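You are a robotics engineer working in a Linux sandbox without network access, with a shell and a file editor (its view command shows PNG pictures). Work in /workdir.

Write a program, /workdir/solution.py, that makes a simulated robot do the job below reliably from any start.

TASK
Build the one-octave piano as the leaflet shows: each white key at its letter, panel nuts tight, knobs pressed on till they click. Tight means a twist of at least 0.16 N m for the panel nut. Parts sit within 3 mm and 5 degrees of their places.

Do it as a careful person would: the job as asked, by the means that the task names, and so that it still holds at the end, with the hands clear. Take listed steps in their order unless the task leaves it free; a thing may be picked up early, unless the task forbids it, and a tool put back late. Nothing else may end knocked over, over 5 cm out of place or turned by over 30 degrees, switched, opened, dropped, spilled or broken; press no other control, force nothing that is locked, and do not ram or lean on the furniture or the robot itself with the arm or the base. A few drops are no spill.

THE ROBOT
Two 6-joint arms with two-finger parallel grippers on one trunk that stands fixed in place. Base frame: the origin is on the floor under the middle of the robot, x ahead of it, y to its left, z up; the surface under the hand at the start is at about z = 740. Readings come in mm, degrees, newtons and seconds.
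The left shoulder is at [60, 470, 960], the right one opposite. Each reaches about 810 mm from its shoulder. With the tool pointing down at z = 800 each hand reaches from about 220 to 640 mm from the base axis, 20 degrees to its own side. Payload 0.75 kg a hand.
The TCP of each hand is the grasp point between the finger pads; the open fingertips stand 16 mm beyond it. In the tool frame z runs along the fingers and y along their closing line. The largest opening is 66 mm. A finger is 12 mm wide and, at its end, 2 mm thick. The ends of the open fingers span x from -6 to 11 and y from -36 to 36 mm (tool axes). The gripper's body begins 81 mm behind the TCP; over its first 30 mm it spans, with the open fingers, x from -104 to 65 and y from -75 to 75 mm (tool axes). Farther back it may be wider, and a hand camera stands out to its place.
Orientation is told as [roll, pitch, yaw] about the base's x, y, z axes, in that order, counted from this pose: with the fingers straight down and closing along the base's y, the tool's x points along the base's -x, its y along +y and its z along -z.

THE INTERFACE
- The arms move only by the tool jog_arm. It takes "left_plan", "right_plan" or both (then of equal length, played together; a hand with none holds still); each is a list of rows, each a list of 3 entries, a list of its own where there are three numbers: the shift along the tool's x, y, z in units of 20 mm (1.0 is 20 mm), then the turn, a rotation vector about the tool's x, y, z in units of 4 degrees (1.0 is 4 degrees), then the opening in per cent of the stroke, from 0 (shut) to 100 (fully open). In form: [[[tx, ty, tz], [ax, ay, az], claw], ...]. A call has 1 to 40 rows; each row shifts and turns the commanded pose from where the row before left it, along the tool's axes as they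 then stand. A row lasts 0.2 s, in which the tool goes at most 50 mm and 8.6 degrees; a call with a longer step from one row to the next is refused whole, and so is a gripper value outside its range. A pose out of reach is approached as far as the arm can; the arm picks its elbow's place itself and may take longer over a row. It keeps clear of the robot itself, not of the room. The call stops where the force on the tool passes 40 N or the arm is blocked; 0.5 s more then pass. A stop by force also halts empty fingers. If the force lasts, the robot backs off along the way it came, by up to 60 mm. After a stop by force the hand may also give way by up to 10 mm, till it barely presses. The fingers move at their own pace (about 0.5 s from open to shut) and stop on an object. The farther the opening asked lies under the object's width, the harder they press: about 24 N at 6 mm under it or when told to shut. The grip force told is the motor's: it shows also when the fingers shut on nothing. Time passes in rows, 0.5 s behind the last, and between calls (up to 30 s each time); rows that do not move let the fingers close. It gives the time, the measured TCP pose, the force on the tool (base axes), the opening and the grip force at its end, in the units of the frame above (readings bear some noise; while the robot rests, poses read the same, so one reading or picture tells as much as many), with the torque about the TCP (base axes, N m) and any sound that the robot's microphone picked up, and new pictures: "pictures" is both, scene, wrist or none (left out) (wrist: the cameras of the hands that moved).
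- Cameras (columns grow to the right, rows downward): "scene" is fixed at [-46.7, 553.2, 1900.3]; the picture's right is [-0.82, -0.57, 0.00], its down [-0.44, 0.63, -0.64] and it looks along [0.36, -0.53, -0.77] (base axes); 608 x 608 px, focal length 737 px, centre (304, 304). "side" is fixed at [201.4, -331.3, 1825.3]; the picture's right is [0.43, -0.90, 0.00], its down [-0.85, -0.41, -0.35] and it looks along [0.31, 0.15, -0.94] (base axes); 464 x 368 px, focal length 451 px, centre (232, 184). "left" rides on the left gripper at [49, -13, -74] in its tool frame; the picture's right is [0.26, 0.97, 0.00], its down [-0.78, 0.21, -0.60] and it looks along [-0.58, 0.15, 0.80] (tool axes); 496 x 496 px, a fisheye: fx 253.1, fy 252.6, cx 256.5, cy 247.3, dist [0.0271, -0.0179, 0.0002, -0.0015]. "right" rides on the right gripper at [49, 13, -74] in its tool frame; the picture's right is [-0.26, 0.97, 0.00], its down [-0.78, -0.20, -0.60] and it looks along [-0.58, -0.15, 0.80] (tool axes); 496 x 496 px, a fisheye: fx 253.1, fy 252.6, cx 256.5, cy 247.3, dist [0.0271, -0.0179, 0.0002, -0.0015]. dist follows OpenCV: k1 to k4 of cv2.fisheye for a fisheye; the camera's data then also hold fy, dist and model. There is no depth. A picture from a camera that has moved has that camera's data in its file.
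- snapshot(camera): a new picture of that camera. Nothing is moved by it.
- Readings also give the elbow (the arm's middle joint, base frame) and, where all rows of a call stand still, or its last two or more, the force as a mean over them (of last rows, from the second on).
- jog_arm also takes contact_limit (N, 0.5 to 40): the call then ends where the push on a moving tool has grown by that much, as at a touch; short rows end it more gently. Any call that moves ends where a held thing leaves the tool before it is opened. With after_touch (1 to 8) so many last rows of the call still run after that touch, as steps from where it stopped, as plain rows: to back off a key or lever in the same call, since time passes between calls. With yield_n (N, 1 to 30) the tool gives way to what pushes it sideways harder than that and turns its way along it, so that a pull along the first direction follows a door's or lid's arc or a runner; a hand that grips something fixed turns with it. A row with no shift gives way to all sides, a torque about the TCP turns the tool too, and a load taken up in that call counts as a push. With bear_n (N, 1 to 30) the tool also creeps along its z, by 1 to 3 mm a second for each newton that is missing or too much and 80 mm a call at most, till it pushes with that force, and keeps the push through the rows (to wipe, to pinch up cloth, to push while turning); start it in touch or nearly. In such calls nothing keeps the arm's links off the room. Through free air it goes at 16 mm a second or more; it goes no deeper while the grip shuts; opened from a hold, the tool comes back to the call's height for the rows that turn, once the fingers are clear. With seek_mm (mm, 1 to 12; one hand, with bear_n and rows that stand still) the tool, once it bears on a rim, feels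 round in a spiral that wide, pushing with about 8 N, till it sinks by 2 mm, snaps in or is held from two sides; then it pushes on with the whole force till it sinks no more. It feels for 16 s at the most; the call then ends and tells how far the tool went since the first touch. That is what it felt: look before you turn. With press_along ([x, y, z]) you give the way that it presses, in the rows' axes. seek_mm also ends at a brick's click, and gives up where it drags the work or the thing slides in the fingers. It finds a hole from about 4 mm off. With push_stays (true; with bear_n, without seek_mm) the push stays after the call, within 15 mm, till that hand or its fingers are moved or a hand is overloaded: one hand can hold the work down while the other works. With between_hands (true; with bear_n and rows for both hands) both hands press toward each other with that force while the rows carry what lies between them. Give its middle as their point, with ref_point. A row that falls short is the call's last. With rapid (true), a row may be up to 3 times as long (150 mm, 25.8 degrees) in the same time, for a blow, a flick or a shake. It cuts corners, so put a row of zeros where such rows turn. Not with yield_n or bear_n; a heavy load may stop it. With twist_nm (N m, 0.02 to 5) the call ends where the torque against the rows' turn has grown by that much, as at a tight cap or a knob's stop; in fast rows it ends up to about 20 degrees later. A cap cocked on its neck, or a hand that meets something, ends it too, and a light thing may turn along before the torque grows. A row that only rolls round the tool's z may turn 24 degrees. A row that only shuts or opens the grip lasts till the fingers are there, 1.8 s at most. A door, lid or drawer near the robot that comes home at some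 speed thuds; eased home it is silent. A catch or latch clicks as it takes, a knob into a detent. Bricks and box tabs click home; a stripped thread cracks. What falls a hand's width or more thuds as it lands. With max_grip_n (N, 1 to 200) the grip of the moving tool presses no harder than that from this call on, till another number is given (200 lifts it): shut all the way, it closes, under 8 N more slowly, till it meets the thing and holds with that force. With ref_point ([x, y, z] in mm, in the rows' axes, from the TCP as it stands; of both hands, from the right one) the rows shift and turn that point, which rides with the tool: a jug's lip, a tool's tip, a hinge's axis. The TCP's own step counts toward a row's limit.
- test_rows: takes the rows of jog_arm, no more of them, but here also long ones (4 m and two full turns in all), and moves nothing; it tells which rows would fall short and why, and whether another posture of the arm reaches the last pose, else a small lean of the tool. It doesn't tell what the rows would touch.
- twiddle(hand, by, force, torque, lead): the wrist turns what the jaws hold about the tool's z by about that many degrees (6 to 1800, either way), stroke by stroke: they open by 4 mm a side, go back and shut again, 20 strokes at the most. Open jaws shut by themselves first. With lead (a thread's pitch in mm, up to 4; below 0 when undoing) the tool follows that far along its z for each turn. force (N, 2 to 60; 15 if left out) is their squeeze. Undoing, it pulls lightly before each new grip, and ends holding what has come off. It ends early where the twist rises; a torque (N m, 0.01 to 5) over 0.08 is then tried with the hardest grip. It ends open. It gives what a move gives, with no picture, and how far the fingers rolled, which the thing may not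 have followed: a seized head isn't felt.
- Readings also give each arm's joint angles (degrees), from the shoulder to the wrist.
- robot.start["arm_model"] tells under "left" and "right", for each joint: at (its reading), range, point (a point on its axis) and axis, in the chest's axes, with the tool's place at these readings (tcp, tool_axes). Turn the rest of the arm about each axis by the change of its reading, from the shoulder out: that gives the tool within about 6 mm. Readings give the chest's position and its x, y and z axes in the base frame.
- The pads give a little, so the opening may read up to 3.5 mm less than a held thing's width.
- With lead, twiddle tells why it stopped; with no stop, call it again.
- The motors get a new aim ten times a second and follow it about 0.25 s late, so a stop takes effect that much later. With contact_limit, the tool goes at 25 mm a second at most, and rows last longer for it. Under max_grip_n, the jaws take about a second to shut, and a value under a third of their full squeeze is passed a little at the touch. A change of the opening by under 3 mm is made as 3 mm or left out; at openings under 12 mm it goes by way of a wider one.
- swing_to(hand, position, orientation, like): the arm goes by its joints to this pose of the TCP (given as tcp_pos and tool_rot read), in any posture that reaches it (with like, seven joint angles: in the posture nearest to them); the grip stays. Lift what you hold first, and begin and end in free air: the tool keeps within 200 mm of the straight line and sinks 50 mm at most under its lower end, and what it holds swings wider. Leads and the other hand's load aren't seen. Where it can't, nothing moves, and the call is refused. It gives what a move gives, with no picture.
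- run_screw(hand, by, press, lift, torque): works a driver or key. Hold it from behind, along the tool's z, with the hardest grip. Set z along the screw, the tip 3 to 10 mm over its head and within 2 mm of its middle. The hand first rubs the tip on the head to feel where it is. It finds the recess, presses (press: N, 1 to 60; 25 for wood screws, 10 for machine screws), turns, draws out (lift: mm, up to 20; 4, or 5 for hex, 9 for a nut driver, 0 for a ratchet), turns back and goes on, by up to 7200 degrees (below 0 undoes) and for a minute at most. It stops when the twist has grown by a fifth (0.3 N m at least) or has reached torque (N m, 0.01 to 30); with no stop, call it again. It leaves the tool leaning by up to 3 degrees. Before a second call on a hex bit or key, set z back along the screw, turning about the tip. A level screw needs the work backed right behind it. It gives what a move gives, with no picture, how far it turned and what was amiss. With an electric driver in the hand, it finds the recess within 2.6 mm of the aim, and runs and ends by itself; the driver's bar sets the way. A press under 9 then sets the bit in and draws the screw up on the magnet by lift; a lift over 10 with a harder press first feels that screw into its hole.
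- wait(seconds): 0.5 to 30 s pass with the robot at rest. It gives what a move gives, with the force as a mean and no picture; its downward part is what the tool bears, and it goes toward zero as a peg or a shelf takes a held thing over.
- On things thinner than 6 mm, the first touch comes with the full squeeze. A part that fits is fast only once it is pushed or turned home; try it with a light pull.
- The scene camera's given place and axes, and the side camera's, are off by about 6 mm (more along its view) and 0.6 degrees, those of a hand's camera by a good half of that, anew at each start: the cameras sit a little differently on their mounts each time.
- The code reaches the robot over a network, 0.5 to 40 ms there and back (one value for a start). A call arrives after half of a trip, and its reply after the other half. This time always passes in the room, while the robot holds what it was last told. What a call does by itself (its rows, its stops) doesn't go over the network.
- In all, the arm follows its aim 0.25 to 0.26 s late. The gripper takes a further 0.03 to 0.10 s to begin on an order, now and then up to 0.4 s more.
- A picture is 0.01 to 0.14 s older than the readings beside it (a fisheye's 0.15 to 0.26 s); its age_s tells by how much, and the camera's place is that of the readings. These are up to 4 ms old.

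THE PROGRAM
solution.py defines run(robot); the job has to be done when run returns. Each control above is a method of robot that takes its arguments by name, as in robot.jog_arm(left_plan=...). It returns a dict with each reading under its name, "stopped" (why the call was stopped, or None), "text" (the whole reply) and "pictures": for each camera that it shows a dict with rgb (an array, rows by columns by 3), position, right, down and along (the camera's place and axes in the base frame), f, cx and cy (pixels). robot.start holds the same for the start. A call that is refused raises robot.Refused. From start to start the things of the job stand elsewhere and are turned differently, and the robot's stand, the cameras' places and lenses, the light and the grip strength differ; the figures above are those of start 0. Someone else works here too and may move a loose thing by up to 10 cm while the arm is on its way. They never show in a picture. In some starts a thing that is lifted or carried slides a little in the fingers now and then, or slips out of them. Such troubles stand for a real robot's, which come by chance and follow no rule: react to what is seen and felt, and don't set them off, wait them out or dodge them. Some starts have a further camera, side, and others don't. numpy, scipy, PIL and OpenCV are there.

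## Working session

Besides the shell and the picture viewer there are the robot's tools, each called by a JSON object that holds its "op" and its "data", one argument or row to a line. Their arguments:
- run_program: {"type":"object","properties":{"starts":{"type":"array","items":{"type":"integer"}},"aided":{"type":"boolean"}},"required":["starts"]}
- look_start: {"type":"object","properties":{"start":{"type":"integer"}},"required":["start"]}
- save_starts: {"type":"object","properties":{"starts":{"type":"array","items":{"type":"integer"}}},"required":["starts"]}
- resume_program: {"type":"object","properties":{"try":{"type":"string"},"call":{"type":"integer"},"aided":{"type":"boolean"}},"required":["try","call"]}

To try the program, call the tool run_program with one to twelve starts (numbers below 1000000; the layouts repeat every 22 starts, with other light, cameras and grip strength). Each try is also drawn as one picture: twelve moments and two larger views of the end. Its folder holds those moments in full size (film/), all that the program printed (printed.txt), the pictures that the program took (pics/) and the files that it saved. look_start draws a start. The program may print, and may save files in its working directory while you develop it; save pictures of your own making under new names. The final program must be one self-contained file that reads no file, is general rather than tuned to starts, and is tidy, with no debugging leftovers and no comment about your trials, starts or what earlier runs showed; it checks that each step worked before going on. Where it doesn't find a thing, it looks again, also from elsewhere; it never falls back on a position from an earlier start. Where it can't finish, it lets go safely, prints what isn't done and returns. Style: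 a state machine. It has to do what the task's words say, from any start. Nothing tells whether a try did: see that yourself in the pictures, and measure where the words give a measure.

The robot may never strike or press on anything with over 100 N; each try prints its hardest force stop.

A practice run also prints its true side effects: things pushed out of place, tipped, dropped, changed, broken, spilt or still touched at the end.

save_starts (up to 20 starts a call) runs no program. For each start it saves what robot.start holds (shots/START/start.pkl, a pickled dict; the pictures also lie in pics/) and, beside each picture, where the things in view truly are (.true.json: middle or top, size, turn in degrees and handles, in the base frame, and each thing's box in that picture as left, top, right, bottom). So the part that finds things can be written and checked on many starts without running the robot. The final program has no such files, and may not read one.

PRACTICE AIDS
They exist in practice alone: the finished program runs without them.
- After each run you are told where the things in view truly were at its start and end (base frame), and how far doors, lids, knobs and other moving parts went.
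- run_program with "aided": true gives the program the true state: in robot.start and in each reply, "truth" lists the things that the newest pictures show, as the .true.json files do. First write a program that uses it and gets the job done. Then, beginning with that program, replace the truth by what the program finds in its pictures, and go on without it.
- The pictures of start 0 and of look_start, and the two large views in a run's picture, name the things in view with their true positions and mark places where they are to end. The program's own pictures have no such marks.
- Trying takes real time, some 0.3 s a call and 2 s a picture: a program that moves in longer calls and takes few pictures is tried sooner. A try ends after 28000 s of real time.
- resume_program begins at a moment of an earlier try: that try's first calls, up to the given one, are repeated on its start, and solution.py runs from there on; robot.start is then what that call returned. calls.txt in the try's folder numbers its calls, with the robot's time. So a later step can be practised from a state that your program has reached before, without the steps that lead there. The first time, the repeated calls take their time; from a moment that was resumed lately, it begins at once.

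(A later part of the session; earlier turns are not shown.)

```bash
cd /workdir; cat lib/20_vision.py lib/30_arm_model.py
```

```text
# ---------------------------------------------------------------- pictures

LENS_RADIUS = 282
FINGER_WIRE = np.array([(17.9, 20.1, -28.6), (8.67, 1.75, 16), (8.67, 0, 16), (-1.26, 0, 16), (-17.8, 4.5, -30.6)])
FINGER_HULLS = [[(8.7, 0, 16), (8.7, 1.8, 16), (-1.3, 0, 16), (-1.3, 1.8, 16),
                 (20.5, 25.6, -41), (20.5, 4, -41), (-26, 5, -54), (-26, 25, -54)],
                [(x, y, z) for x, z in arc(16.5, -48, 11, 11, 0, 360, 12) for y in (5.5, 27)],
                list(itertools.product((-24, 20.5), (5.5, 25.6), (-54, -74)))]


class View:
    """One picture of a hand camera, with its fisheye lens and a mask of the pixels that show the room."""

    def __init__(self, data):
        self.rgb = np.asarray(data['rgb'], np.float32)
        self.focal, self.centre = np.array([data['f'], data['fy']]), np.array([data['cx'], data['cy']])
        self.dist, self.size = data['dist'], np.array(self.rgb.shape[1::-1])
        u, _, vt = np.linalg.svd(np.array([data['right'], data['down'], data['along']]).T)
        self.told = frame(u @ vt, data['position'])
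        self.angles = np.linspace(0, 1.5, 600)
        self.free = np.zeros(self.rgb.shape[:2], np.uint8)
        cv2.circle(self.free, tuple(int(c) for c in self.centre), LENS_RADIUS, 1, -1)
        self.free[:2] = self.free[-2:] = self.free[:, :2] = self.free[:, -2:] = 0
        self.blurred = {0: self.rgb}

    def bend(self, t):
        k, s = self.dist, t * t
        return t * (1 + s * (k[0] + s * (k[1] + s * (k[2] + s * k[3]))))

    def project(self, X):
        r = np.hypot(X[..., :1], X[..., 1:2]) + 1e-9
        return X[..., :2] * (self.bend(np.minimum(np.arctan2(r, X[..., 2:]), 1.5)) / r) * self.focal + self.centre

    def rays(self, uv):
        m = (uv - self.centre) / self.focal
        r = np.hypot(m[..., :1], m[..., 1:]) + 1e-9
        t = np.interp(r, self.bend(self.angles), self.angles)
        return np.concatenate([m / r * np.sin(t), np.cos(t)], -1)

    def sees(self, uv):
        x, y = (np.clip(uv[..., i] + 0.5, 0, self.size[i] - 1).astype(int) for i in (0, 1))
        return self.free[y, x] > 0

    def colours(self, uv, blur=0):
        if blur not in self.blurred:
            self.blurred[blur] = cv2.GaussianBlur(self.rgb, (0, 0), blur)
        return cv2.remap(self.blurred[blur], uv.astype(np.float32), None, cv2.INTER_CUBIC, borderMode=cv2.BORDER_REPLICATE)

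    def hide_hand(self, mount, gap):
        rows, columns = np.indices(self.size[::-1] // 4) * 4 + 1.5
        body = self.rays(np.dstack([columns, rows])) @ mount[2, :3] < 0.17
        mask = cv2.resize(body.astype(np.uint8), tuple(self.size), interpolation=cv2.INTER_NEAREST)
        for hull in FINGER_HULLS:
            P, u = np.array(hull) + (0, gap / 2, 0), np.linspace(0, 0.5, 4)[:, None, None, None]
            P = (P * u + P[:, None] * (1 - u)).reshape(-1, 3)
            for side in (-1, 1):
                uv = self.project(apply(inv(mount), P * (1, side, 1)))
                cv2.fillConvexPoly(mask, cv2.convexHull(np.round(uv).astype(np.int32)), 1)
        self.free[cv2.dilate(mask, np.ones((7, 7), np.uint8)) > 0] = 0


def calibrate_mount(views, told, gap):
    """The camera's true pose on the tool, from the outline of the open fingers."""
    points, ahead, sides = [], [], []
    for side in (-1, 1):
        wire = (FINGER_WIRE + (0, gap / 2, 0)) * (1, side, 1)
        for a, u in ((0, np.linspace(0.06, 0.94, 14)), (2, np.linspace(0.15, 0.85, 5)), (3, np.linspace(0.06, 0.94, 14))):
            points += [wire[a] + k * (wire[a + 1] - wire[a]) for k in u]
            ahead += [wire[a] + (k + 0.01) * (wire[a + 1] - wire[a]) for k in u]
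            sides += [[side]] * len(u)

    def image(v, P=np.array(points)):
        return views[0].project(apply(inv(told @ twist(v)), P))

    def brightness(uv, blur):
        return np.mean([view.colours(uv, blur).mean(2) for view in views], 0)

    along = image(np.zeros(6), np.array(ahead)) - image(np.zeros(6))
    normal = along[:, ::-1] * (-1, 1) * sides / norm(along)[:, None]
    guesses = [np.array([x, y, z, 0, 0, 0]) for x in range(-12, 13) for y in range(-12, 13) for z in (-5, 0, 5)]
    uv = np.array([image(v) for v in guesses])
    step = np.sqrt(np.abs(brightness(uv + 3 * normal, 1.5)) + 1) - np.sqrt(np.abs(brightness(uv - 3 * normal, 1.5)) + 1)
    v = guesses[np.clip(step, -1, 2.5).sum(1).argmax()]
    for reach in (8, 5, 3, 2):
        offsets, uv = np.arange(-reach, reach + 0.1, 0.25), image(v)
        slope = 4 * np.gradient(brightness(uv[:, None] + offsets[:, None] * normal[:, None], 0.7), axis=1)
        best = offsets[slope.argmax(1)]
        weight, edge = np.clip(slope.max(1) / 8, 0, 1) * (np.abs(best) < reach - 0.2), uv + best[:, None] * normal
        v = least_squares(lambda v: np.r_[((image(v) - edge) * normal).sum(1) * weight / 0.3, v / (6, 6, 7, 0.5, 0.5, 0.5)],
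                          v, loss='soft_l1', x_scale='jac').x
    return told @ twist(v)


def render(scene, rays):
    """Cast rays (camera axes) into a list of (shape, pose in the camera); give distance, thing and face."""
    far, thing, face = np.full(len(rays), np.inf), np.full(len(rays), -1), np.zeros(len(rays), int)
    for i, (shape, T) in enumerate(scene):
        middle = apply(T, shape.middle)
        room = middle @ middle - shape.radius ** 2
        k = np.flatnonzero(rays @ middle > (math.sqrt(room) if room > 0 else -np.inf))
        if len(k):
            t, f = shape.cast(inv(T)[:3, 3], rays[k] @ T[:3, :3])
            nearer = t < far[k]
            k = k[nearer]
            far[k], thing[k], face[k] = t[nearer], i, f[nearer]
    return far, thing, face


def palette(scene):
    """Expected colour of every face of the scene (the table's comes first) and each thing's first row."""
    parts = [np.array([PAINT['table']], float)] + [shape.faces for shape, _ in scene]
    return np.vstack(parts), np.r_[np.cumsum([len(p) for p in parts])[:-1], 0]


class Probes:
    """Short lines across the edges that a scene should show, each matched along itself with the picture."""
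    HALF = 8

    def __init__(self, view, scene, which, scale, reach, learn=False):
        self.place(view, scene, which, scale)
        wide = int(round(2 * reach / scale))
        self.shifts = np.arange(-wide, wide + 1) * scale / 2
        self.score, self.strength = np.zeros((len(self.uv), len(self.shifts))), np.zeros(len(self.uv))
        if len(self.uv):
            self.match(view, scene, scale, wide, learn)

    def place(self, view, scene, which, scale):
        """Choose the edge points that are in sight, and find how their pictures move with their things."""
        rows = []
        for i in which:
            shape, T = scene[i]
            P, tangent, trust = shape.outline(inv(T)[:3, 3])
            X = apply(T, P)
            uv = view.project(X)
            along = view.project(X + 0.1 * tangent @ T[:3, :3].T) - uv
            length = norm(along)
            k = np.flatnonzero(view.sees(uv) & (X[:, 2] > 5) & (length > 0.03 * view.focal[0] / norm(X)))
            normal = along[k, ::-1] * (-1, 1) / length[k, None]
            heading = np.arctan2(normal[:, 1], normal[:, 0]) % np.pi // (np.pi / 4)
            slope = 10 * ((view.project(X[k, None] + 0.1 * T[:3, :3].T) - uv[k, None]) * normal[:, None]).sum(2)
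            rows.append(np.c_[uv[k], normal, norm(X[k]), np.full(len(k), i), heading, trust[k],
                              slope, np.radians(np.cross(P[k], slope))])
        A = np.vstack(rows)
        sides = A[:, None, :2] + np.array([[-0.3], [0.3]]) * A[:, None, 2:4]
        far, thing, _ = (v.reshape(-1, 2) for v in render(scene, view.rays(sides).reshape(-1, 3)))
        A = A[(np.abs(far.min(1) - A[:, 4]) < 0.6 + 0.012 * A[:, 4]) & (thing == A[:, 5:6]).any(1)]
        cell = np.c_[A[:, :2] // max(4, 2 * scale), A[:, 5:7]] @ (1e6, 1e3, 10, 1)
        A = A[np.unique(cell, return_index=True)[1]]
        A = A[view.sees(A[:, None, :2] + scale * np.array([[-3], [0], [3]]) * A[:, None, 2:4]).all(1)]
        self.uv, self.normal, self.thing, self.trust, self.slope = A[:, :2], A[:, 2:4], A[:, 5].astype(int), A[:, 7], A[:, 8:]

    def match(self, view, scene, scale, wide, learn):
        """Correlate the expected colour steps with the picture at every shift."""
        half, n = self.HALF, len(self.uv)
        line = self.uv[:, None] + (np.arange(-half - wide, half + wide)[:, None] + 0.5) * scale / 2 * self.normal[:, None]
        _, thing, face = render(scene, view.rays(line[:, wide:-wide]).reshape(-1, 3))
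        colours, first = palette(scene)
        ids = (first[thing] + face).reshape(n, -1)
        aside = self.normal[:, None, ::-1] * (-1, 1) * scale
        seen = sum(view.colours(line + k * aside, 0 if scale <= 1 else 0.6 * scale) for k in (-1, 0, 1)) / 3
        if learn:
            here, pure = seen[:, wide:-wide], np.zeros(ids.shape, bool)
            pure[:, 3:-3] = (ids[:, 3:-3] == ids[:, :-6]) & (ids[:, 3:-3] == ids[:, 6:])
            total = np.stack([np.bincount(ids[pure], here[pure][:, c], len(colours)) for c in range(3)], 1)
            colours = total + 4 * colours * here.mean((0, 1)) / colours[ids].mean((0, 1))
            colours /= np.bincount(ids[pure], minlength=len(colours))[:, None] + 4
        model = gaussian_filter1d(colours[ids], 1.7, axis=1, mode='nearest')
        window = np.exp(-0.5 * (np.arange(1 - half, half) / 3.6) ** 2)
        expected = np.diff(model, axis=1) / (model.mean((1, 2)) + 8)[:, None, None]
        level = uniform_filter1d(seen.mean(2), 2 * half, axis=1)[:, half:half + 2 * wide + 1] + 8
        slopes = np.diff(gaussian_filter1d(seen, 0.8, axis=1), axis=1)
        power = (expected ** 2).sum(2) @ window
        match = np.einsum('nsck,nkc->ns', sliding_window_view(slopes, len(window), axis=1), expected * window[:, None]) / level
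        found = sliding_window_view((slopes ** 2).sum(2), len(window), axis=1) @ window / level ** 2
        self.score = 1.12 * match / np.sqrt((power[:, None] + 1e-3) * (found + 0.25 * power[:, None] + 1e-3))
        self.score *= view.sees(line[:, half:half + 2 * wide + 1])
        self.strength = self.trust * power / (power + 0.012)

    def nearest(self, at, spread):
        """The best match of each probe near the given shifts: its shift and its weight."""
        n, s = np.arange(len(at)), self.score
        peak = np.zeros(s.shape, bool)
        peak[:, 1:-1] = (s[:, 1:-1] >= s[:, :-2]) & (s[:, 1:-1] > s[:, 2:])
        quality = np.clip((s - 0.35) / 0.45, 0, 1.2) * peak
        k = np.clip((quality * np.exp(-0.5 * ((self.shifts - at[:, None]) / spread) ** 2)).argmax(1), 1, len(self.shifts) - 2)
        a, b, c = s[n, k - 1], s[n, k], s[n, k + 1]
        found = self.shifts[k] + np.clip(0.5 * (c - a) / np.maximum(2 * b - a - c, 1e-6), -0.5, 0.5) * (self.shifts[1] - self.shifts[0])
        return found, np.minimum(quality[n, k], 1) * self.strength / (1 + ((found - at) / (0.6 * spread)) ** 2) ** 2

    def agreement(self, at, i):
        """Which share of a thing's edges the picture bears out at these shifts, and how many there are."""
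        mine = self.thing == i
        count = self.strength[mine].sum()
        return self.nearest(at, 3.0)[1][mine].sum() / (count + 1), count

    def best_of(self, twists, count):
        """The twists of a single thing that bring its edges onto the best matches."""
        k = np.round((twists @ self.slope.T - self.shifts[0]) / (self.shifts[1] - self.shifts[0])).astype(int)
        gain = np.pad(np.clip(self.score, 0, 1) ** 2 * self.strength[:, None], ((0, 0), (1, 1)))
        return twists[np.argsort(-gain[np.arange(len(gain)), np.clip(k + 1, 0, gain.shape[1] - 1)].sum(1))[:count]]


STAGES = ((4, 24), (2, 10), (1, 4.5))


def spreads(scale, reach):
    return np.geomspace(0.7 * reach, 0.9 * scale, 5)


def fit(view, shape, T, sigma, others=(), scatter=False):
    """Fit one shape from the pose T in the camera, known to sigma; give pose, agreement and edge count."""
    start, stiffness = T, np.diag(1 / np.square(sigma))
    doubt = 2 * (max(sigma[:3]) + math.radians(max(sigma[3:])) * shape.radius) * view.focal[0] / norm(T[:3, 3])
    for (scale, reach), finer in zip(STAGES + STAGES[-1:], (14, 5, 0, 0)):
        if doubt < finer:
            continue
        probes = Probes(view, [(shape, T), *others], [0], scale, reach)
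        J, v, prior = probes.slope, np.zeros(6), untwist(inv(start) @ T)
        if len(J) < 4:
            return T, 0.0, 0.0
        if scatter:
            v, scatter = probes.best_of(np.random.default_rng(0).normal(size=(3000, 6)) * sigma, 1)[0], False
            reach = 3 * scale
        for spread in spreads(scale, reach):
            found, w = probes.nearest(J @ v, spread)
            weighted = J.T * w / scale ** 2
            v = np.linalg.solve(weighted @ J + stiffness, weighted @ found - stiffness @ prior)
        T = T @ twist(v)
    return (T, *probes.agreement(J @ v, 0))


def tone_of(rgb):
    """Colours on a scale where shadows count little and hue much."""
    level = np.log(np.maximum(rgb, 0) + 12)
    return 2.2 * level - 1.6 * level.mean(-1, keepdims=True)


def likeness(view, shape, T, box, others=()):
    """How well the colours inside a box (x0, x1, y0, y1, z) of a shape correlate with the picture."""
    X = np.stack(np.broadcast_arrays(np.linspace(box[0], box[1], 36), np.linspace(box[2], box[3], 36)[:, None], box[4]), -1)
    X, scene = apply(T, X), [(shape, T), *others]
    uv = view.project(X)
    _, thing, face = render(scene, (X / norm(X)[..., None]).reshape(-1, 3))
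    colours, first = palette(scene)
    pixel = np.maximum(norm(uv[18, 1] - uv[18, 0]), 0.1), np.maximum(norm(uv[1, 18] - uv[0, 18]), 0.1)
    model = cv2.GaussianBlur(colours[first[thing] + face].reshape(36, 36, 3), (0, 0), 0.9 / pixel[0], sigmaY=0.9 / pixel[1])
    ok = view.sees(uv)
    if ok.mean() < 0.7:
        return 0.0
    a, b = (c[ok] - c[ok].mean(0) for c in (tone_of(model), tone_of(view.colours(uv, 0.6))))
    return (a * b).sum() / math.sqrt((a * a).sum() * (b * b).sum() + 1e-6)


class TopView:
    """A picture laid flat on the table, as colour contrast, with the known things wiped out."""
    PITCH, RANGE = 2.0, 280.0

    def __init__(self, view, camera, scene, height):
        self.origin = np.r_[camera[:2, 3] + 90 * camera[:2, 2], TABLE_Z + height]
        ticks = np.arange(-self.RANGE, self.RANGE + 1, self.PITCH)
        W = np.stack(np.broadcast_arrays(ticks, ticks[:, None], 0), -1) + self.origin
        X = apply(inv(camera), W)
        uv, distance = view.project(X), norm(X)
        taken = render(scene, (X / distance[..., None]).reshape(-1, 3))[1].reshape(distance.shape) >= 0
        clear = view.sees(uv) & (camera[2, 3] - self.origin[2] > 0.5 * distance)
        self.clear = clear & (cv2.dilate(taken.astype(np.uint8), np.ones((3, 3), np.uint8)) == 0)
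        tone = tone_of(view.colours(uv, 0.6))
        weight = self.clear[..., None].astype(np.float32)
        tone = (tone - np.median(tone[self.clear], 0) if self.clear.any() else tone) * weight
        around = cv2.blur(tone, (21, 21)) / (cv2.blur(weight, (21, 21))[..., None] + 0.05)
        self.image = (tone + (1 - weight) * around).astype(np.float32)

    def template(self, shape):
        x, y = (np.arange(-n, n + 1) * self.PITCH for n in np.round((shape.hi[:2] + 7) / self.PITCH))
        X = np.stack(np.broadcast_arrays(x, y[:, None], -2000.0), -1).reshape(-1, 3)
        far, face = shape.cast(np.array([0, 0, 2000.0]), X / norm(X)[:, None])
        colours = np.where(np.isfinite(far)[:, None], shape.faces[face], PAINT['table']).reshape(len(y), len(x), 3)
        tone = cv2.GaussianBlur(tone_of(colours), (0, 0), 0.8)
        return (tone - tone.mean((0, 1))).astype(np.float32)

    def candidates(self, shape, count, least=0.4):
        """The places (x, y, yaw) that look most like the shape from above."""
        template, n = self.template(shape), len(self.image)
        size, power = template.shape[1::-1], float((template ** 2).sum())
        best, best_yaw = np.zeros((n, n), np.float32), np.zeros((n, n))
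        for yaw in [0] if shape.round else range(0, 180, 10):
            M = cv2.getRotationMatrix2D(((n - 1) / 2, (n - 1) / 2), yaw, 1)
            image = cv2.warpAffine(self.image, M, (n, n))
            energy = cv2.transform(cv2.blur(image ** 2, size) - cv2.blur(image, size) ** 2, np.ones((1, 3))) * size[0] * size[1]
            for half, pattern in ((0, template), (180, template[::-1, ::-1].copy())):
                match = np.zeros((n, n), np.float32)
                match[size[1] // 2:-(size[1] // 2), size[0] // 2:-(size[0] // 2)] = cv2.matchTemplate(image, pattern, cv2.TM_CCORR)
                score = cv2.warpAffine(match / np.sqrt(power * (np.maximum(energy, 0) + 0.2 * power)), M, (n, n), flags=cv2.WARP_INVERSE_MAP)
                best_yaw[score > best] = yaw + half
                best = np.maximum(best, score)
        best *= cv2.dilate(self.clear.astype(np.uint8), np.ones((9, 9), np.uint8))
        places = []
        while len(places) < count and best.max() > least:
            row, column = np.unravel_index(best.argmax(), best.shape)
            places.append((*(self.origin[:2] + np.array([column, row]) * self.PITCH - self.RANGE), best_yaw[row, column]))
            box = cv2.boxPoints(((float(column), float(row)), size, best_yaw[row, column]))
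            cv2.fillConvexPoly(best, np.round(box).astype(np.int32), 0)
        return places


# ---------------------------------------------------------------- the arm's geometry

SHOULDER = dict(left=np.array([60.0, 470.0, 960.0]), right=np.array([60.0, -470.0, 960.0]))
UPPER_ARM, FOREARM, HAND = (59.55, 0.0, 300.0), 300.0, 199.8
UPPER_LENGTH, UPPER_ANGLE = math.hypot(*UPPER_ARM), math.degrees(math.atan2(UPPER_ARM[0], UPPER_ARM[2]))
JOINT_LOW, JOINT_HIGH = np.array([-100, -60, 24, -100, 9, -170]), np.array([100, 69.3, 165, 100, 122, 170])


def forward(side, q):
    """The tool's pose at the six joint angles."""
    elbow = shift(*SHOULDER[side]) @ turn(2, q[0]) @ turn(1, q[1]) @ shift(*UPPER_ARM)
    return elbow @ turn(1, q[2]) @ shift(z=FOREARM) @ turn(2, q[3]) @ turn(1, q[4]) @ turn(2, q[5]) @ shift(z=HAND)


def jacobian(side, q):
    """The twists of the tool, in its own axes, for one degree of each joint."""
    back = inv(forward(side, q))
    return np.stack([untwist(back @ forward(side, q + 0.01 * e)) / 0.01 for e in np.eye(6)], 1)


def inverse(side, T):
    """The joint angles that bring the tool to each pose T, or as near as the stretched arm comes."""
    x, y, z = np.moveaxis(T[..., :3, 3] - HAND * T[..., :3, 2] - SHOULDER[side], -1, 0)
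    span = np.clip(np.sqrt(x * x + y * y + z * z), 50, UPPER_LENGTH + FOREARM - 1e-6)
    bend = np.arccos((span ** 2 - UPPER_LENGTH ** 2 - FOREARM ** 2) / (2 * UPPER_LENGTH * FOREARM))
    rise = np.arccos((span ** 2 + UPPER_LENGTH ** 2 - FOREARM ** 2) / (2 * span * UPPER_LENGTH))
    waist, shoulder = np.arctan2(y, x), np.arctan2(np.hypot(x, y), z) - rise
    c, s, cp, sp = (f(angle)[..., None] for angle in (waist, shoulder + bend) for f in (np.cos, np.sin))
    out, across = c * T[..., 0, :3] + s * T[..., 1, :3], c * T[..., 1, :3] - s * T[..., 0, :3]
    down, along = cp * out - sp * T[..., 2, :3], sp * out + cp * T[..., 2, :3]
    wrist = np.arctan2(across[..., 2], down[..., 2]), np.arccos(np.clip(along[..., 2], -1, 1)), np.arctan2(along[..., 1], -along[..., 0])
    return np.degrees(np.stack([waist, shoulder, bend, *wrist], -1)) + (0, -UPPER_ANGLE, UPPER_ANGLE, 0, 0, 0)
```

```bash
cd /workdir; cat lib/40_world.py
```

```text
# ---------------------------------------------------------------- what is where

JOINT_DOUBT = np.array([0.6, 0.7, 0.7, 2.5, 2.5, 3.0])
STAND_DOUBT = np.array([4.5, 4.5, 3.0, 0.35, 0.35, 0.0])
POSTURE_DOUBT = np.array([0.7, 0.7, 0.9, 0.22, 0.22, 0.12])
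READING_DOUBT = np.array([0.15, 0.15, 0.12, 0.05, 0.05, 0.05])
FREE = 1e3
LYING = np.array([FREE, FREE, 0.1, 0.05, 0.05, FREE])


class Hand:
    """The true pose of a tool: the readings with steady errors of stand and joints, and a rest that changes with posture."""

    def __init__(self, side, slot, q):
        self.side, self.slot, self.q = side, slice(slot, slot + 18), q
        self.errors, self.mount, self.parent = np.zeros((3, 6)), None, None
        self.shoulder = shift(*SHOULDER[side])

    @property
    def stand(self):
        return self.shoulder @ twist(self.errors[0]) @ inv(self.shoulder)

    @property
    def pose(self):
        return self.stand @ forward(self.side, self.q + self.errors[1]) @ twist(self.errors[2])

    @property
    def camera(self):
        return self.pose @ self.mount

    def readings_for(self, T):
        return inverse(self.side, inv(self.stand) @ T @ inv(twist(self.errors[2]))) - self.errors[1]

    def freedom(self):
        return np.hstack([adjoint(inv(self.pose) @ self.shoulder), jacobian(self.side, self.q + self.errors[1]), np.eye(6)])

    def correct(self, change):
        self.errors = self.errors + change.reshape(3, 6)


class Thing:
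    """A piece of the kit, with its pose on the table, in a hand or in the case."""

    def __init__(self, part, slot):
        self.part, self.slot = part, slice(slot, slot + 6)
        self.parent, self.local, self.found = None, None, False
        self.agreement, self.edges, self.misses = 0.0, 0.0, 0
        self.letters, self.nearest = np.zeros(len(WHITES)), np.inf

    @property
    def shape(self):
        return self.part.shape

    @property
    def pose(self):
        return self.local if self.parent is None else self.parent.pose @ self.local

    @property
    def least_edges(self):
        return 6 if self.shape.round else 100 if self.part is CASE else 0.3 * self.shape.radius

    def freedom(self):
        return np.eye(6)

    def correct(self, change):
        if self.local is not None:
            self.local = self.local @ twist(change)


class World:
    """One Kalman filter over the errors of both arms and the poses of all things."""

    def __init__(self, joints):
        self.hands = {side: Hand(side, 18 * i, q) for i, (side, q) in enumerate(joints.items())}
        self.things = [Thing(part, 36 + 6 * i) for i, part in enumerate([CASE, *LEAFLET])]
        self.case = self.things[0]
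        self.nodes = [*self.hands.values(), *self.things]
        self.P = np.diag(np.r_[np.tile(np.r_[STAND_DOUBT, JOINT_DOUBT, POSTURE_DOUBT], 2), np.zeros(6 * len(self.things))] ** 2)
        self.fixtures, self.front, self.case_at_first = {}, None, None

    def thing(self, part):
        return next(t for t in self.things if t.part is part)

    def seated(self):
        return [t for t in self.things if t.found and t.parent is self.case]

    def family(self, thing):
        """A thing and all that sits in it."""
        return [t for t in self.things if thing in (t, t.parent)]

    def shape_of(self, thing):
        return assembled(tuple(t.part for t in self.family(thing)[1:])) if thing is self.case else thing.shape

    def obstacles(self, without=()):
        """Shapes and poses of all that a hand must not touch."""
        things = [t for t in self.things if t.found and t not in without]
        pins = [(PINS, self.case.pose)] if self.case in things else []
        return [(t.shape, t.pose) for t in things] + pins + [f for f in self.fixtures.items() if f[0] not in without]

    def note_fixtures(self):
        """Where the parts first lay tells where the table reaches and where battens and leaflet stand."""
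        panel, case = self.thing(PANEL), self.case.pose
        if self.case_at_first is None:
            self.case_at_first = case
            self.fixtures[LEAFLET_STAND] = on_table(case[0, 3] + CASE.shape.hi[1] + 35, case[1, 3], 0)
        if panel.found and BATTENS not in self.fixtures:
            self.fixtures[BATTENS] = panel.pose
        if self.front is None:
            self.front = min(apply(t.pose, t.shape.edges[:, :3])[:, 0].min() for t in self.things if t.found) + 5

    # ---- the filter

    def sway(self, node):
        """How the state's errors move a hand or thing, as a twist of the base frame."""
        S = np.zeros((6, len(self.P)))
        while node is not None:
            S[:, node.slot] = adjoint(node.pose) @ node.freedom()
            node = node.parent
        return S

    def relative(self, thing, other_sway):
        return adjoint(inv(thing.pose)) @ (self.sway(thing) - other_sway)

    def correct(self, change):
        for node in self.nodes:
            node.correct(change[node.slot])

    def save(self):
        return self.P.copy(), [dict(vars(node)) for node in self.nodes]

    def restore(self, saved):
        self.P = saved[0].copy()
        for node, fields in zip(self.nodes, saved[1]):
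            vars(node).update(fields)

    def gain(self, H, information):
        return self.P @ H.T @ np.linalg.inv(np.eye(len(H)) + information @ H @ self.P @ H.T)

    def shrink(self, H, information):
        self.P = self.P - self.gain(H, information) @ information @ H @ self.P
        self.P = (self.P + self.P.T) / 2

    def tell(self, thing, pose, sigma, against=None):
        """Take in that a thing has this pose, to sigma in its own axes, against a hand, a thing or the table."""
        information, total = np.diag(1 / np.square(sigma)), np.zeros(len(self.P))
        for _ in range(3):
            H = self.relative(thing, self.sway(against))
            error = untwist(inv(thing.pose) @ (pose if against is None else against.pose @ pose))
            change = self.gain(H, information) @ information @ (error + H @ total) - total
            self.correct(change)
            total += change
        self.shrink(H, information)

    def loosen(self, thing, sigma, about=np.eye(4)):
        """A thing may have moved by sigma, in the axes of a frame that is given in its own."""
        A = adjoint(about) * sigma
        self.P[thing.slot, thing.slot] += A @ A.T

    def put(self, thing, pose, sigma, parent=None):
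        """Forget what was known of a thing's pose and begin anew."""
        self.P[thing.slot, :] = self.P[:, thing.slot] = 0
        thing.parent, thing.local = parent, pose if parent is None else inv(parent.pose) @ pose
        for t in self.family(thing):
            t.found, t.misses = True, 0
        self.loosen(thing, sigma)

    def lose(self, thing):
        """A thing is no longer where it was; its pose stays as the place to begin the search."""
        thing.parent, thing.local = None, thing.pose
        for t in self.family(thing):
            t.found = False

    def attach(self, thing, parent):
        """From now on the thing moves with this hand or thing, or lies still."""
        A = np.eye(len(self.P))
        A[thing.slot] = self.relative(thing, self.sway(parent))
        self.P = A @ self.P @ A.T
        thing.parent, thing.local = parent, thing.pose if parent is None else inv(parent.pose) @ thing.pose

    def moved(self, hand, q):
        step = untwist(inv(forward(hand.side, hand.q)) @ forward(hand.side, q))
        keep, rest = math.exp(-norm(step[:3]) / 120 - norm(step[3:]) / 30), slice(hand.slot.stop - 6, hand.slot.stop)
        hand.q, hand.errors = q, hand.errors * [[1], [1], [keep]]
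        self.P[rest, :] *= keep
        self.P[:, rest] *= keep
        self.P[rest, rest] += np.diag((1 - keep ** 2) * POSTURE_DOUBT ** 2 + READING_DOUBT ** 2)

    # ---- pictures

    def scene(self, hand, things):
        back = inv(hand.camera)
        return [(t.shape, back @ t.pose) for t in things]

    def others(self, hand, thing=None):
        without = self.family(thing) if thing else []
        return self.scene(hand, [t for t in self.things if t.found and t not in without])

    def look(self, hand, view, focus=None):
        """Take in a picture, catch up with what has slid, drop what has gone and seek what is missing."""
        if self.case.found or not self.find_case(hand, view):
            if not any(t.found for t in self.things):
                return
            self.observe(hand, view)
        changed = False
        for thing in self.things:
            if thing.parent is self.case and (thing is not focus or self.case.agreement < 0.4):
                continue
            if thing.found and thing.edges > thing.least_edges and thing.agreement < (0.5 if thing is focus else 0.3):
                changed |= self.catch_up(hand, view, thing, thing is focus)
            elif thing.edges > thing.least_edges:
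                thing.misses = 0
        for thing in self.things:
            if thing.found and thing.parent is None and thing.agreement > 0.4:
                changed |= self.read_letter(hand, view, thing)
        if self.search(hand, view) or changed:
            self.observe(hand, view)

    def catch_up(self, hand, view, thing, urgent):
        """Seek a thing that the picture does not bear out, close to where it was; True if its state changed."""
        sigma = (2.5, 2.5, 2.5, 5, 3, 3) if thing.parent is not None else (5, 7, 0.3, 0.1, 0.1, 5)
        T, agreement, edges = fit(view, self.shape_of(thing), inv(hand.camera) @ thing.pose, sigma, self.others(hand, thing), scatter=True)
        if agreement > max(0.45, thing.agreement + 0.12) and edges > thing.least_edges:
            self.put(thing, hand.camera @ T, np.multiply(sigma, 0.3), thing.parent)
            return True
        thing.misses += (thing.agreement < 0.3) * (2 if urgent else 1)
        if thing.misses >= 2 and thing.parent is None:
            self.lose(thing)
        return not thing.found

    def find_wall(self, views):
        """The dark joint between table and wall, from pictures with their cameras' poses."""
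        x, y = np.arange(330, 750, 5.0), np.arange(-800, -540, 2.0)
        valleys = []
        for view, camera in views:
            uv = view.project(apply(inv(camera), np.stack(np.broadcast_arrays(x[:, None], y, TABLE_Z), -1)))
            level = np.ma.array(np.log(view.colours(uv, 0.6).mean(2).clip(0) + 5), mask=~view.sees(uv))
            valleys.append(2 * level[:, 8:-8] - level[:, 16:] - level[:, :-16])
        depth = np.ma.median(np.ma.vstack(valleys), 0).filled(0)
        if depth.min() < -0.2:
            self.fixtures[WALL] = on_table(500, y[8 + depth.argmin()], 0)

    def observe(self, hand, view):
        """Take in a picture, from other guesses too if the camera's place is doubtful; True if the picture fits."""
        before, best, rng = self.save(), (-1.0, None), np.random.default_rng(0)
        guess, (variance, axes) = np.zeros(len(self.P)), np.linalg.eigh(self.P)
        for _ in range(14):
            quality, doubtful = self.refine(hand, view, guess)
            if not doubtful or quality > 0.62:
                return quality > 0.4
            best = max(best, (quality, self.save()), key=lambda b: b[0])
            self.restore(before)
            guess = axes @ (np.sqrt(np.abs(variance)) * rng.normal(size=len(guess)))
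        if best[0] > 0.5:
            self.restore(best[1])
        return best[0] > 0.5

    def refine(self, hand, view, guess):
        """Fit all found things to a picture.  Give the share of edges that agree, and whether most began far off."""
        things, total, doubtful = [t for t in self.things if t.found], guess.copy(), None
        self.correct(guess)
        for t in self.things:
            t.agreement = t.edges = 0.0
        for (scale, reach), finer in zip((*STAGES, (1, 2.5)), (10, 4, 0, 0)):
            scene, sway, last = self.scene(hand, things), self.sway(hand), reach < 3
            H = np.array([self.relative(t, sway) for t in things])
            distance = np.array([max(norm(apply(T, shape.middle)), 80) for shape, T in scene])
            variance = np.einsum('tij,tij->ti', H @ self.P, H) * [[1] * 3 + [math.radians(t.shape.radius) ** 2] * 3 for t in things]
            doubt = 2 * np.sqrt(np.abs(variance.sum(1))) * view.focal[0] / distance
            which = [i for i, t in enumerate(things) if doubt[i] >= finer and distance[i] < 520 and not (last and t.agreement < 0.3)]
            doubtful = doubt[distance < 520].min(initial=np.inf) > 10 if doubtful is None else doubtful
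            if not which:
                self.correct(-total * last)
                continue
            probes = Probes(view, scene, which, scale, reach, learn=last)
            stack, change = H[which].reshape(-1, len(self.P)), np.zeros(len(self.P))
            for spread in spreads(scale, reach):
                found, w = probes.nearest((probes.slope * (H @ change)[probes.thing]).sum(1), spread)
                blocks = [self.evidence(probes, i, found, w / scale ** 2, distance[i]) for i in which]
                information = block_diag(*[b[:, :6] for b in blocks])
                pull = np.concatenate([b[:, 6] for b in blocks])
                change = self.gain(stack, information) @ (pull + information @ stack @ total) - total
            if last:
                self.shrink(stack, information)
            elif scale == 1:
                at = (probes.slope * (H @ change)[probes.thing]).sum(1)
                for i in which:
                    things[i].agreement, things[i].edges = probes.agreement(at, i)
            self.correct(change)
            total += change
        quality = self.pooled(things)[0]
        self.case.agreement, self.case.edges = self.pooled(self.family(self.case))
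        return quality, doubtful

    @staticmethod
    def pooled(things):
        edges = sum(t.edges for t in things)
        return sum(t.agreement * t.edges for t in things) / (edges + 10), edges

    @staticmethod
    def evidence(probes, i, found, w, distance):
        """Information matrix and pull of one thing's edges, held to what the shape's own errors allow."""
        mine = probes.thing == i
        J = probes.slope[mine]
        block = (J.T * w[mine]) @ np.c_[J, found[mine]] * 5 / (1 + probes.strength[mine].sum() / 30)
        floor = np.array([0.05 + 0.0015 * distance] * 3 + [0.08] * 3) ** 2
        return np.linalg.solve(np.eye(6) + block[:, :6] * floor, block)

    def find_case(self, hand, view):
        """Find the case in a picture whose camera is known only roughly; True if that worked."""
        before, top = self.save(), TopView(view, hand.camera, self.others(hand), 20 + len(self.family(self.case)) / 2)
        for (x, y, yaw), half in itertools.product(top.candidates(self.shape_of(self.case), 2, 0.3), (0, 180)):
            self.put(self.case, on_table(x, y, yaw + half), (15, 15, 0.05, 0.02, 0.02, 4))
            if self.observe(hand, view) and self.case.agreement > 0.58 and self.case.edges > 150:
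                return True
            self.restore(before)
        return False

    def search(self, hand, view):
        """Look through a picture for the things that are missing; True if any turned up."""
        news, tops, lost = False, {}, [t for t in self.things[1:] if not t.found and t.parent is None]
        for kind in dict.fromkeys(t.part.kind for t in lost):
            missing = [t for t in lost if t.part.kind == kind]
            z, height = (BATTEN_HEIGHT, 22) if kind == 'panel' else (0, 10)
            if height not in tops:
                tops[height] = TopView(view, hand.camera, self.others(hand), height)
            for x, y, yaw in tops[height].candidates(missing[0].shape, len(missing) + 2):
                best = self.examine(hand, view, missing[0].part, on_table(x, y, yaw, z)) if missing else None
                if best and best[0].kind == kind:
                    part, pose = best
                    thing = next((t for t in missing if t.part is part), missing[0])
                    missing.remove(thing)
                    self.put(thing, pose @ shift(tail_x(part) - tail_x(thing.part)), (3, 3, 0.05, 0.02, 0.02, 2))
                    thing.letters, thing.nearest = np.zeros(len(WHITES)), np.inf
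                    self.read_letter(hand, view, thing)
                    news, tops = True, {}
        return news

    def examine(self, hand, view, part, guess):
        """The part and pose that a place in the picture shows, or None."""
        camera, others, best = hand.camera, self.others(hand), (0.0, None, None)
        variants = [WHITES[i] for i in (0, 1, 2, 7)] if part.kind == 'white' else [NUTS[0], *KNOBS] if part.shape.round else [part]
        for variant, half in itertools.product(variants, (0,) if part.shape.round else (0, 180)):
            start = inv(camera) @ guess @ turn(2, half) @ shift(-0.7 * tail_x(variant))
            T, agreement, edges = fit(view, variant.shape, start, (5, 7, 0.5, 0.2, 0.2, 5), others, scatter=True)
            lo, hi = variant.shape.lo - 4, variant.shape.hi + 4
            score = agreement + likeness(view, variant.shape, T, (lo[0], hi[0], lo[1], hi[1], min(hi[2] - 4, 12)), others)
            if edges > 0.5 * variant.shape.radius * 200 / norm(T[:3, 3]) and score > best[0]:
                best = score, variant, camera @ T
        if best[0] < 1.2:
            return None
        return best[1], on_table(*best[2][:2, 3], yaw_of(best[2]), guess[2, 3] - TABLE_Z)

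    def read_letter(self, hand, view, thing):
        """Weigh the letters that a loose white key may bear, and share them out anew; True if any changed."""
        T = inv(hand.camera) @ thing.pose
        letter = apply(T, [(x, y, KEY_HEIGHT) for x in (-6, 6) for y in (-57, -45)])
        distance = norm(letter.mean(0))
        if thing.part.kind != 'white' or distance > 0.85 * thing.nearest or not view.sees(view.project(letter)).all():
            return False
        others, scores = self.others(hand, thing), []
        for part in WHITES:
            fitted, agreement, _ = fit(view, part.shape, T @ shift(tail_x(thing.part) - tail_x(part)), (1, 1.5, 0.5, 0.2, 0.2, 1), others)
            scores.append(agreement + likeness(view, part.shape, fitted, (-9, 9, -60, -42, KEY_HEIGHT), others))
        thing.letters += (np.array(scores) - max(scores)) * (200 / distance) ** 2
        thing.nearest = min(thing.nearest, distance)
        loose = [t for t in self.things if t.part.kind == 'white' and t.parent is None]
        parts = [t.part for t in loose]
        votes = [[t.letters[WHITE_NAMES.index(p.name)] * t.found for p in parts] for t in loose]
        for t, k in zip(loose, linear_sum_assignment(votes, maximize=True)[1]):
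            if t.found and parts[k] is not t.part:
                t.local = t.local @ shift(tail_x(t.part) - tail_x(parts[k]))
                self.loosen(t, (1.5, 0.5, 0, 0, 0, 1))
            t.part = parts[k]
        return parts != [t.part for t in loose]
```

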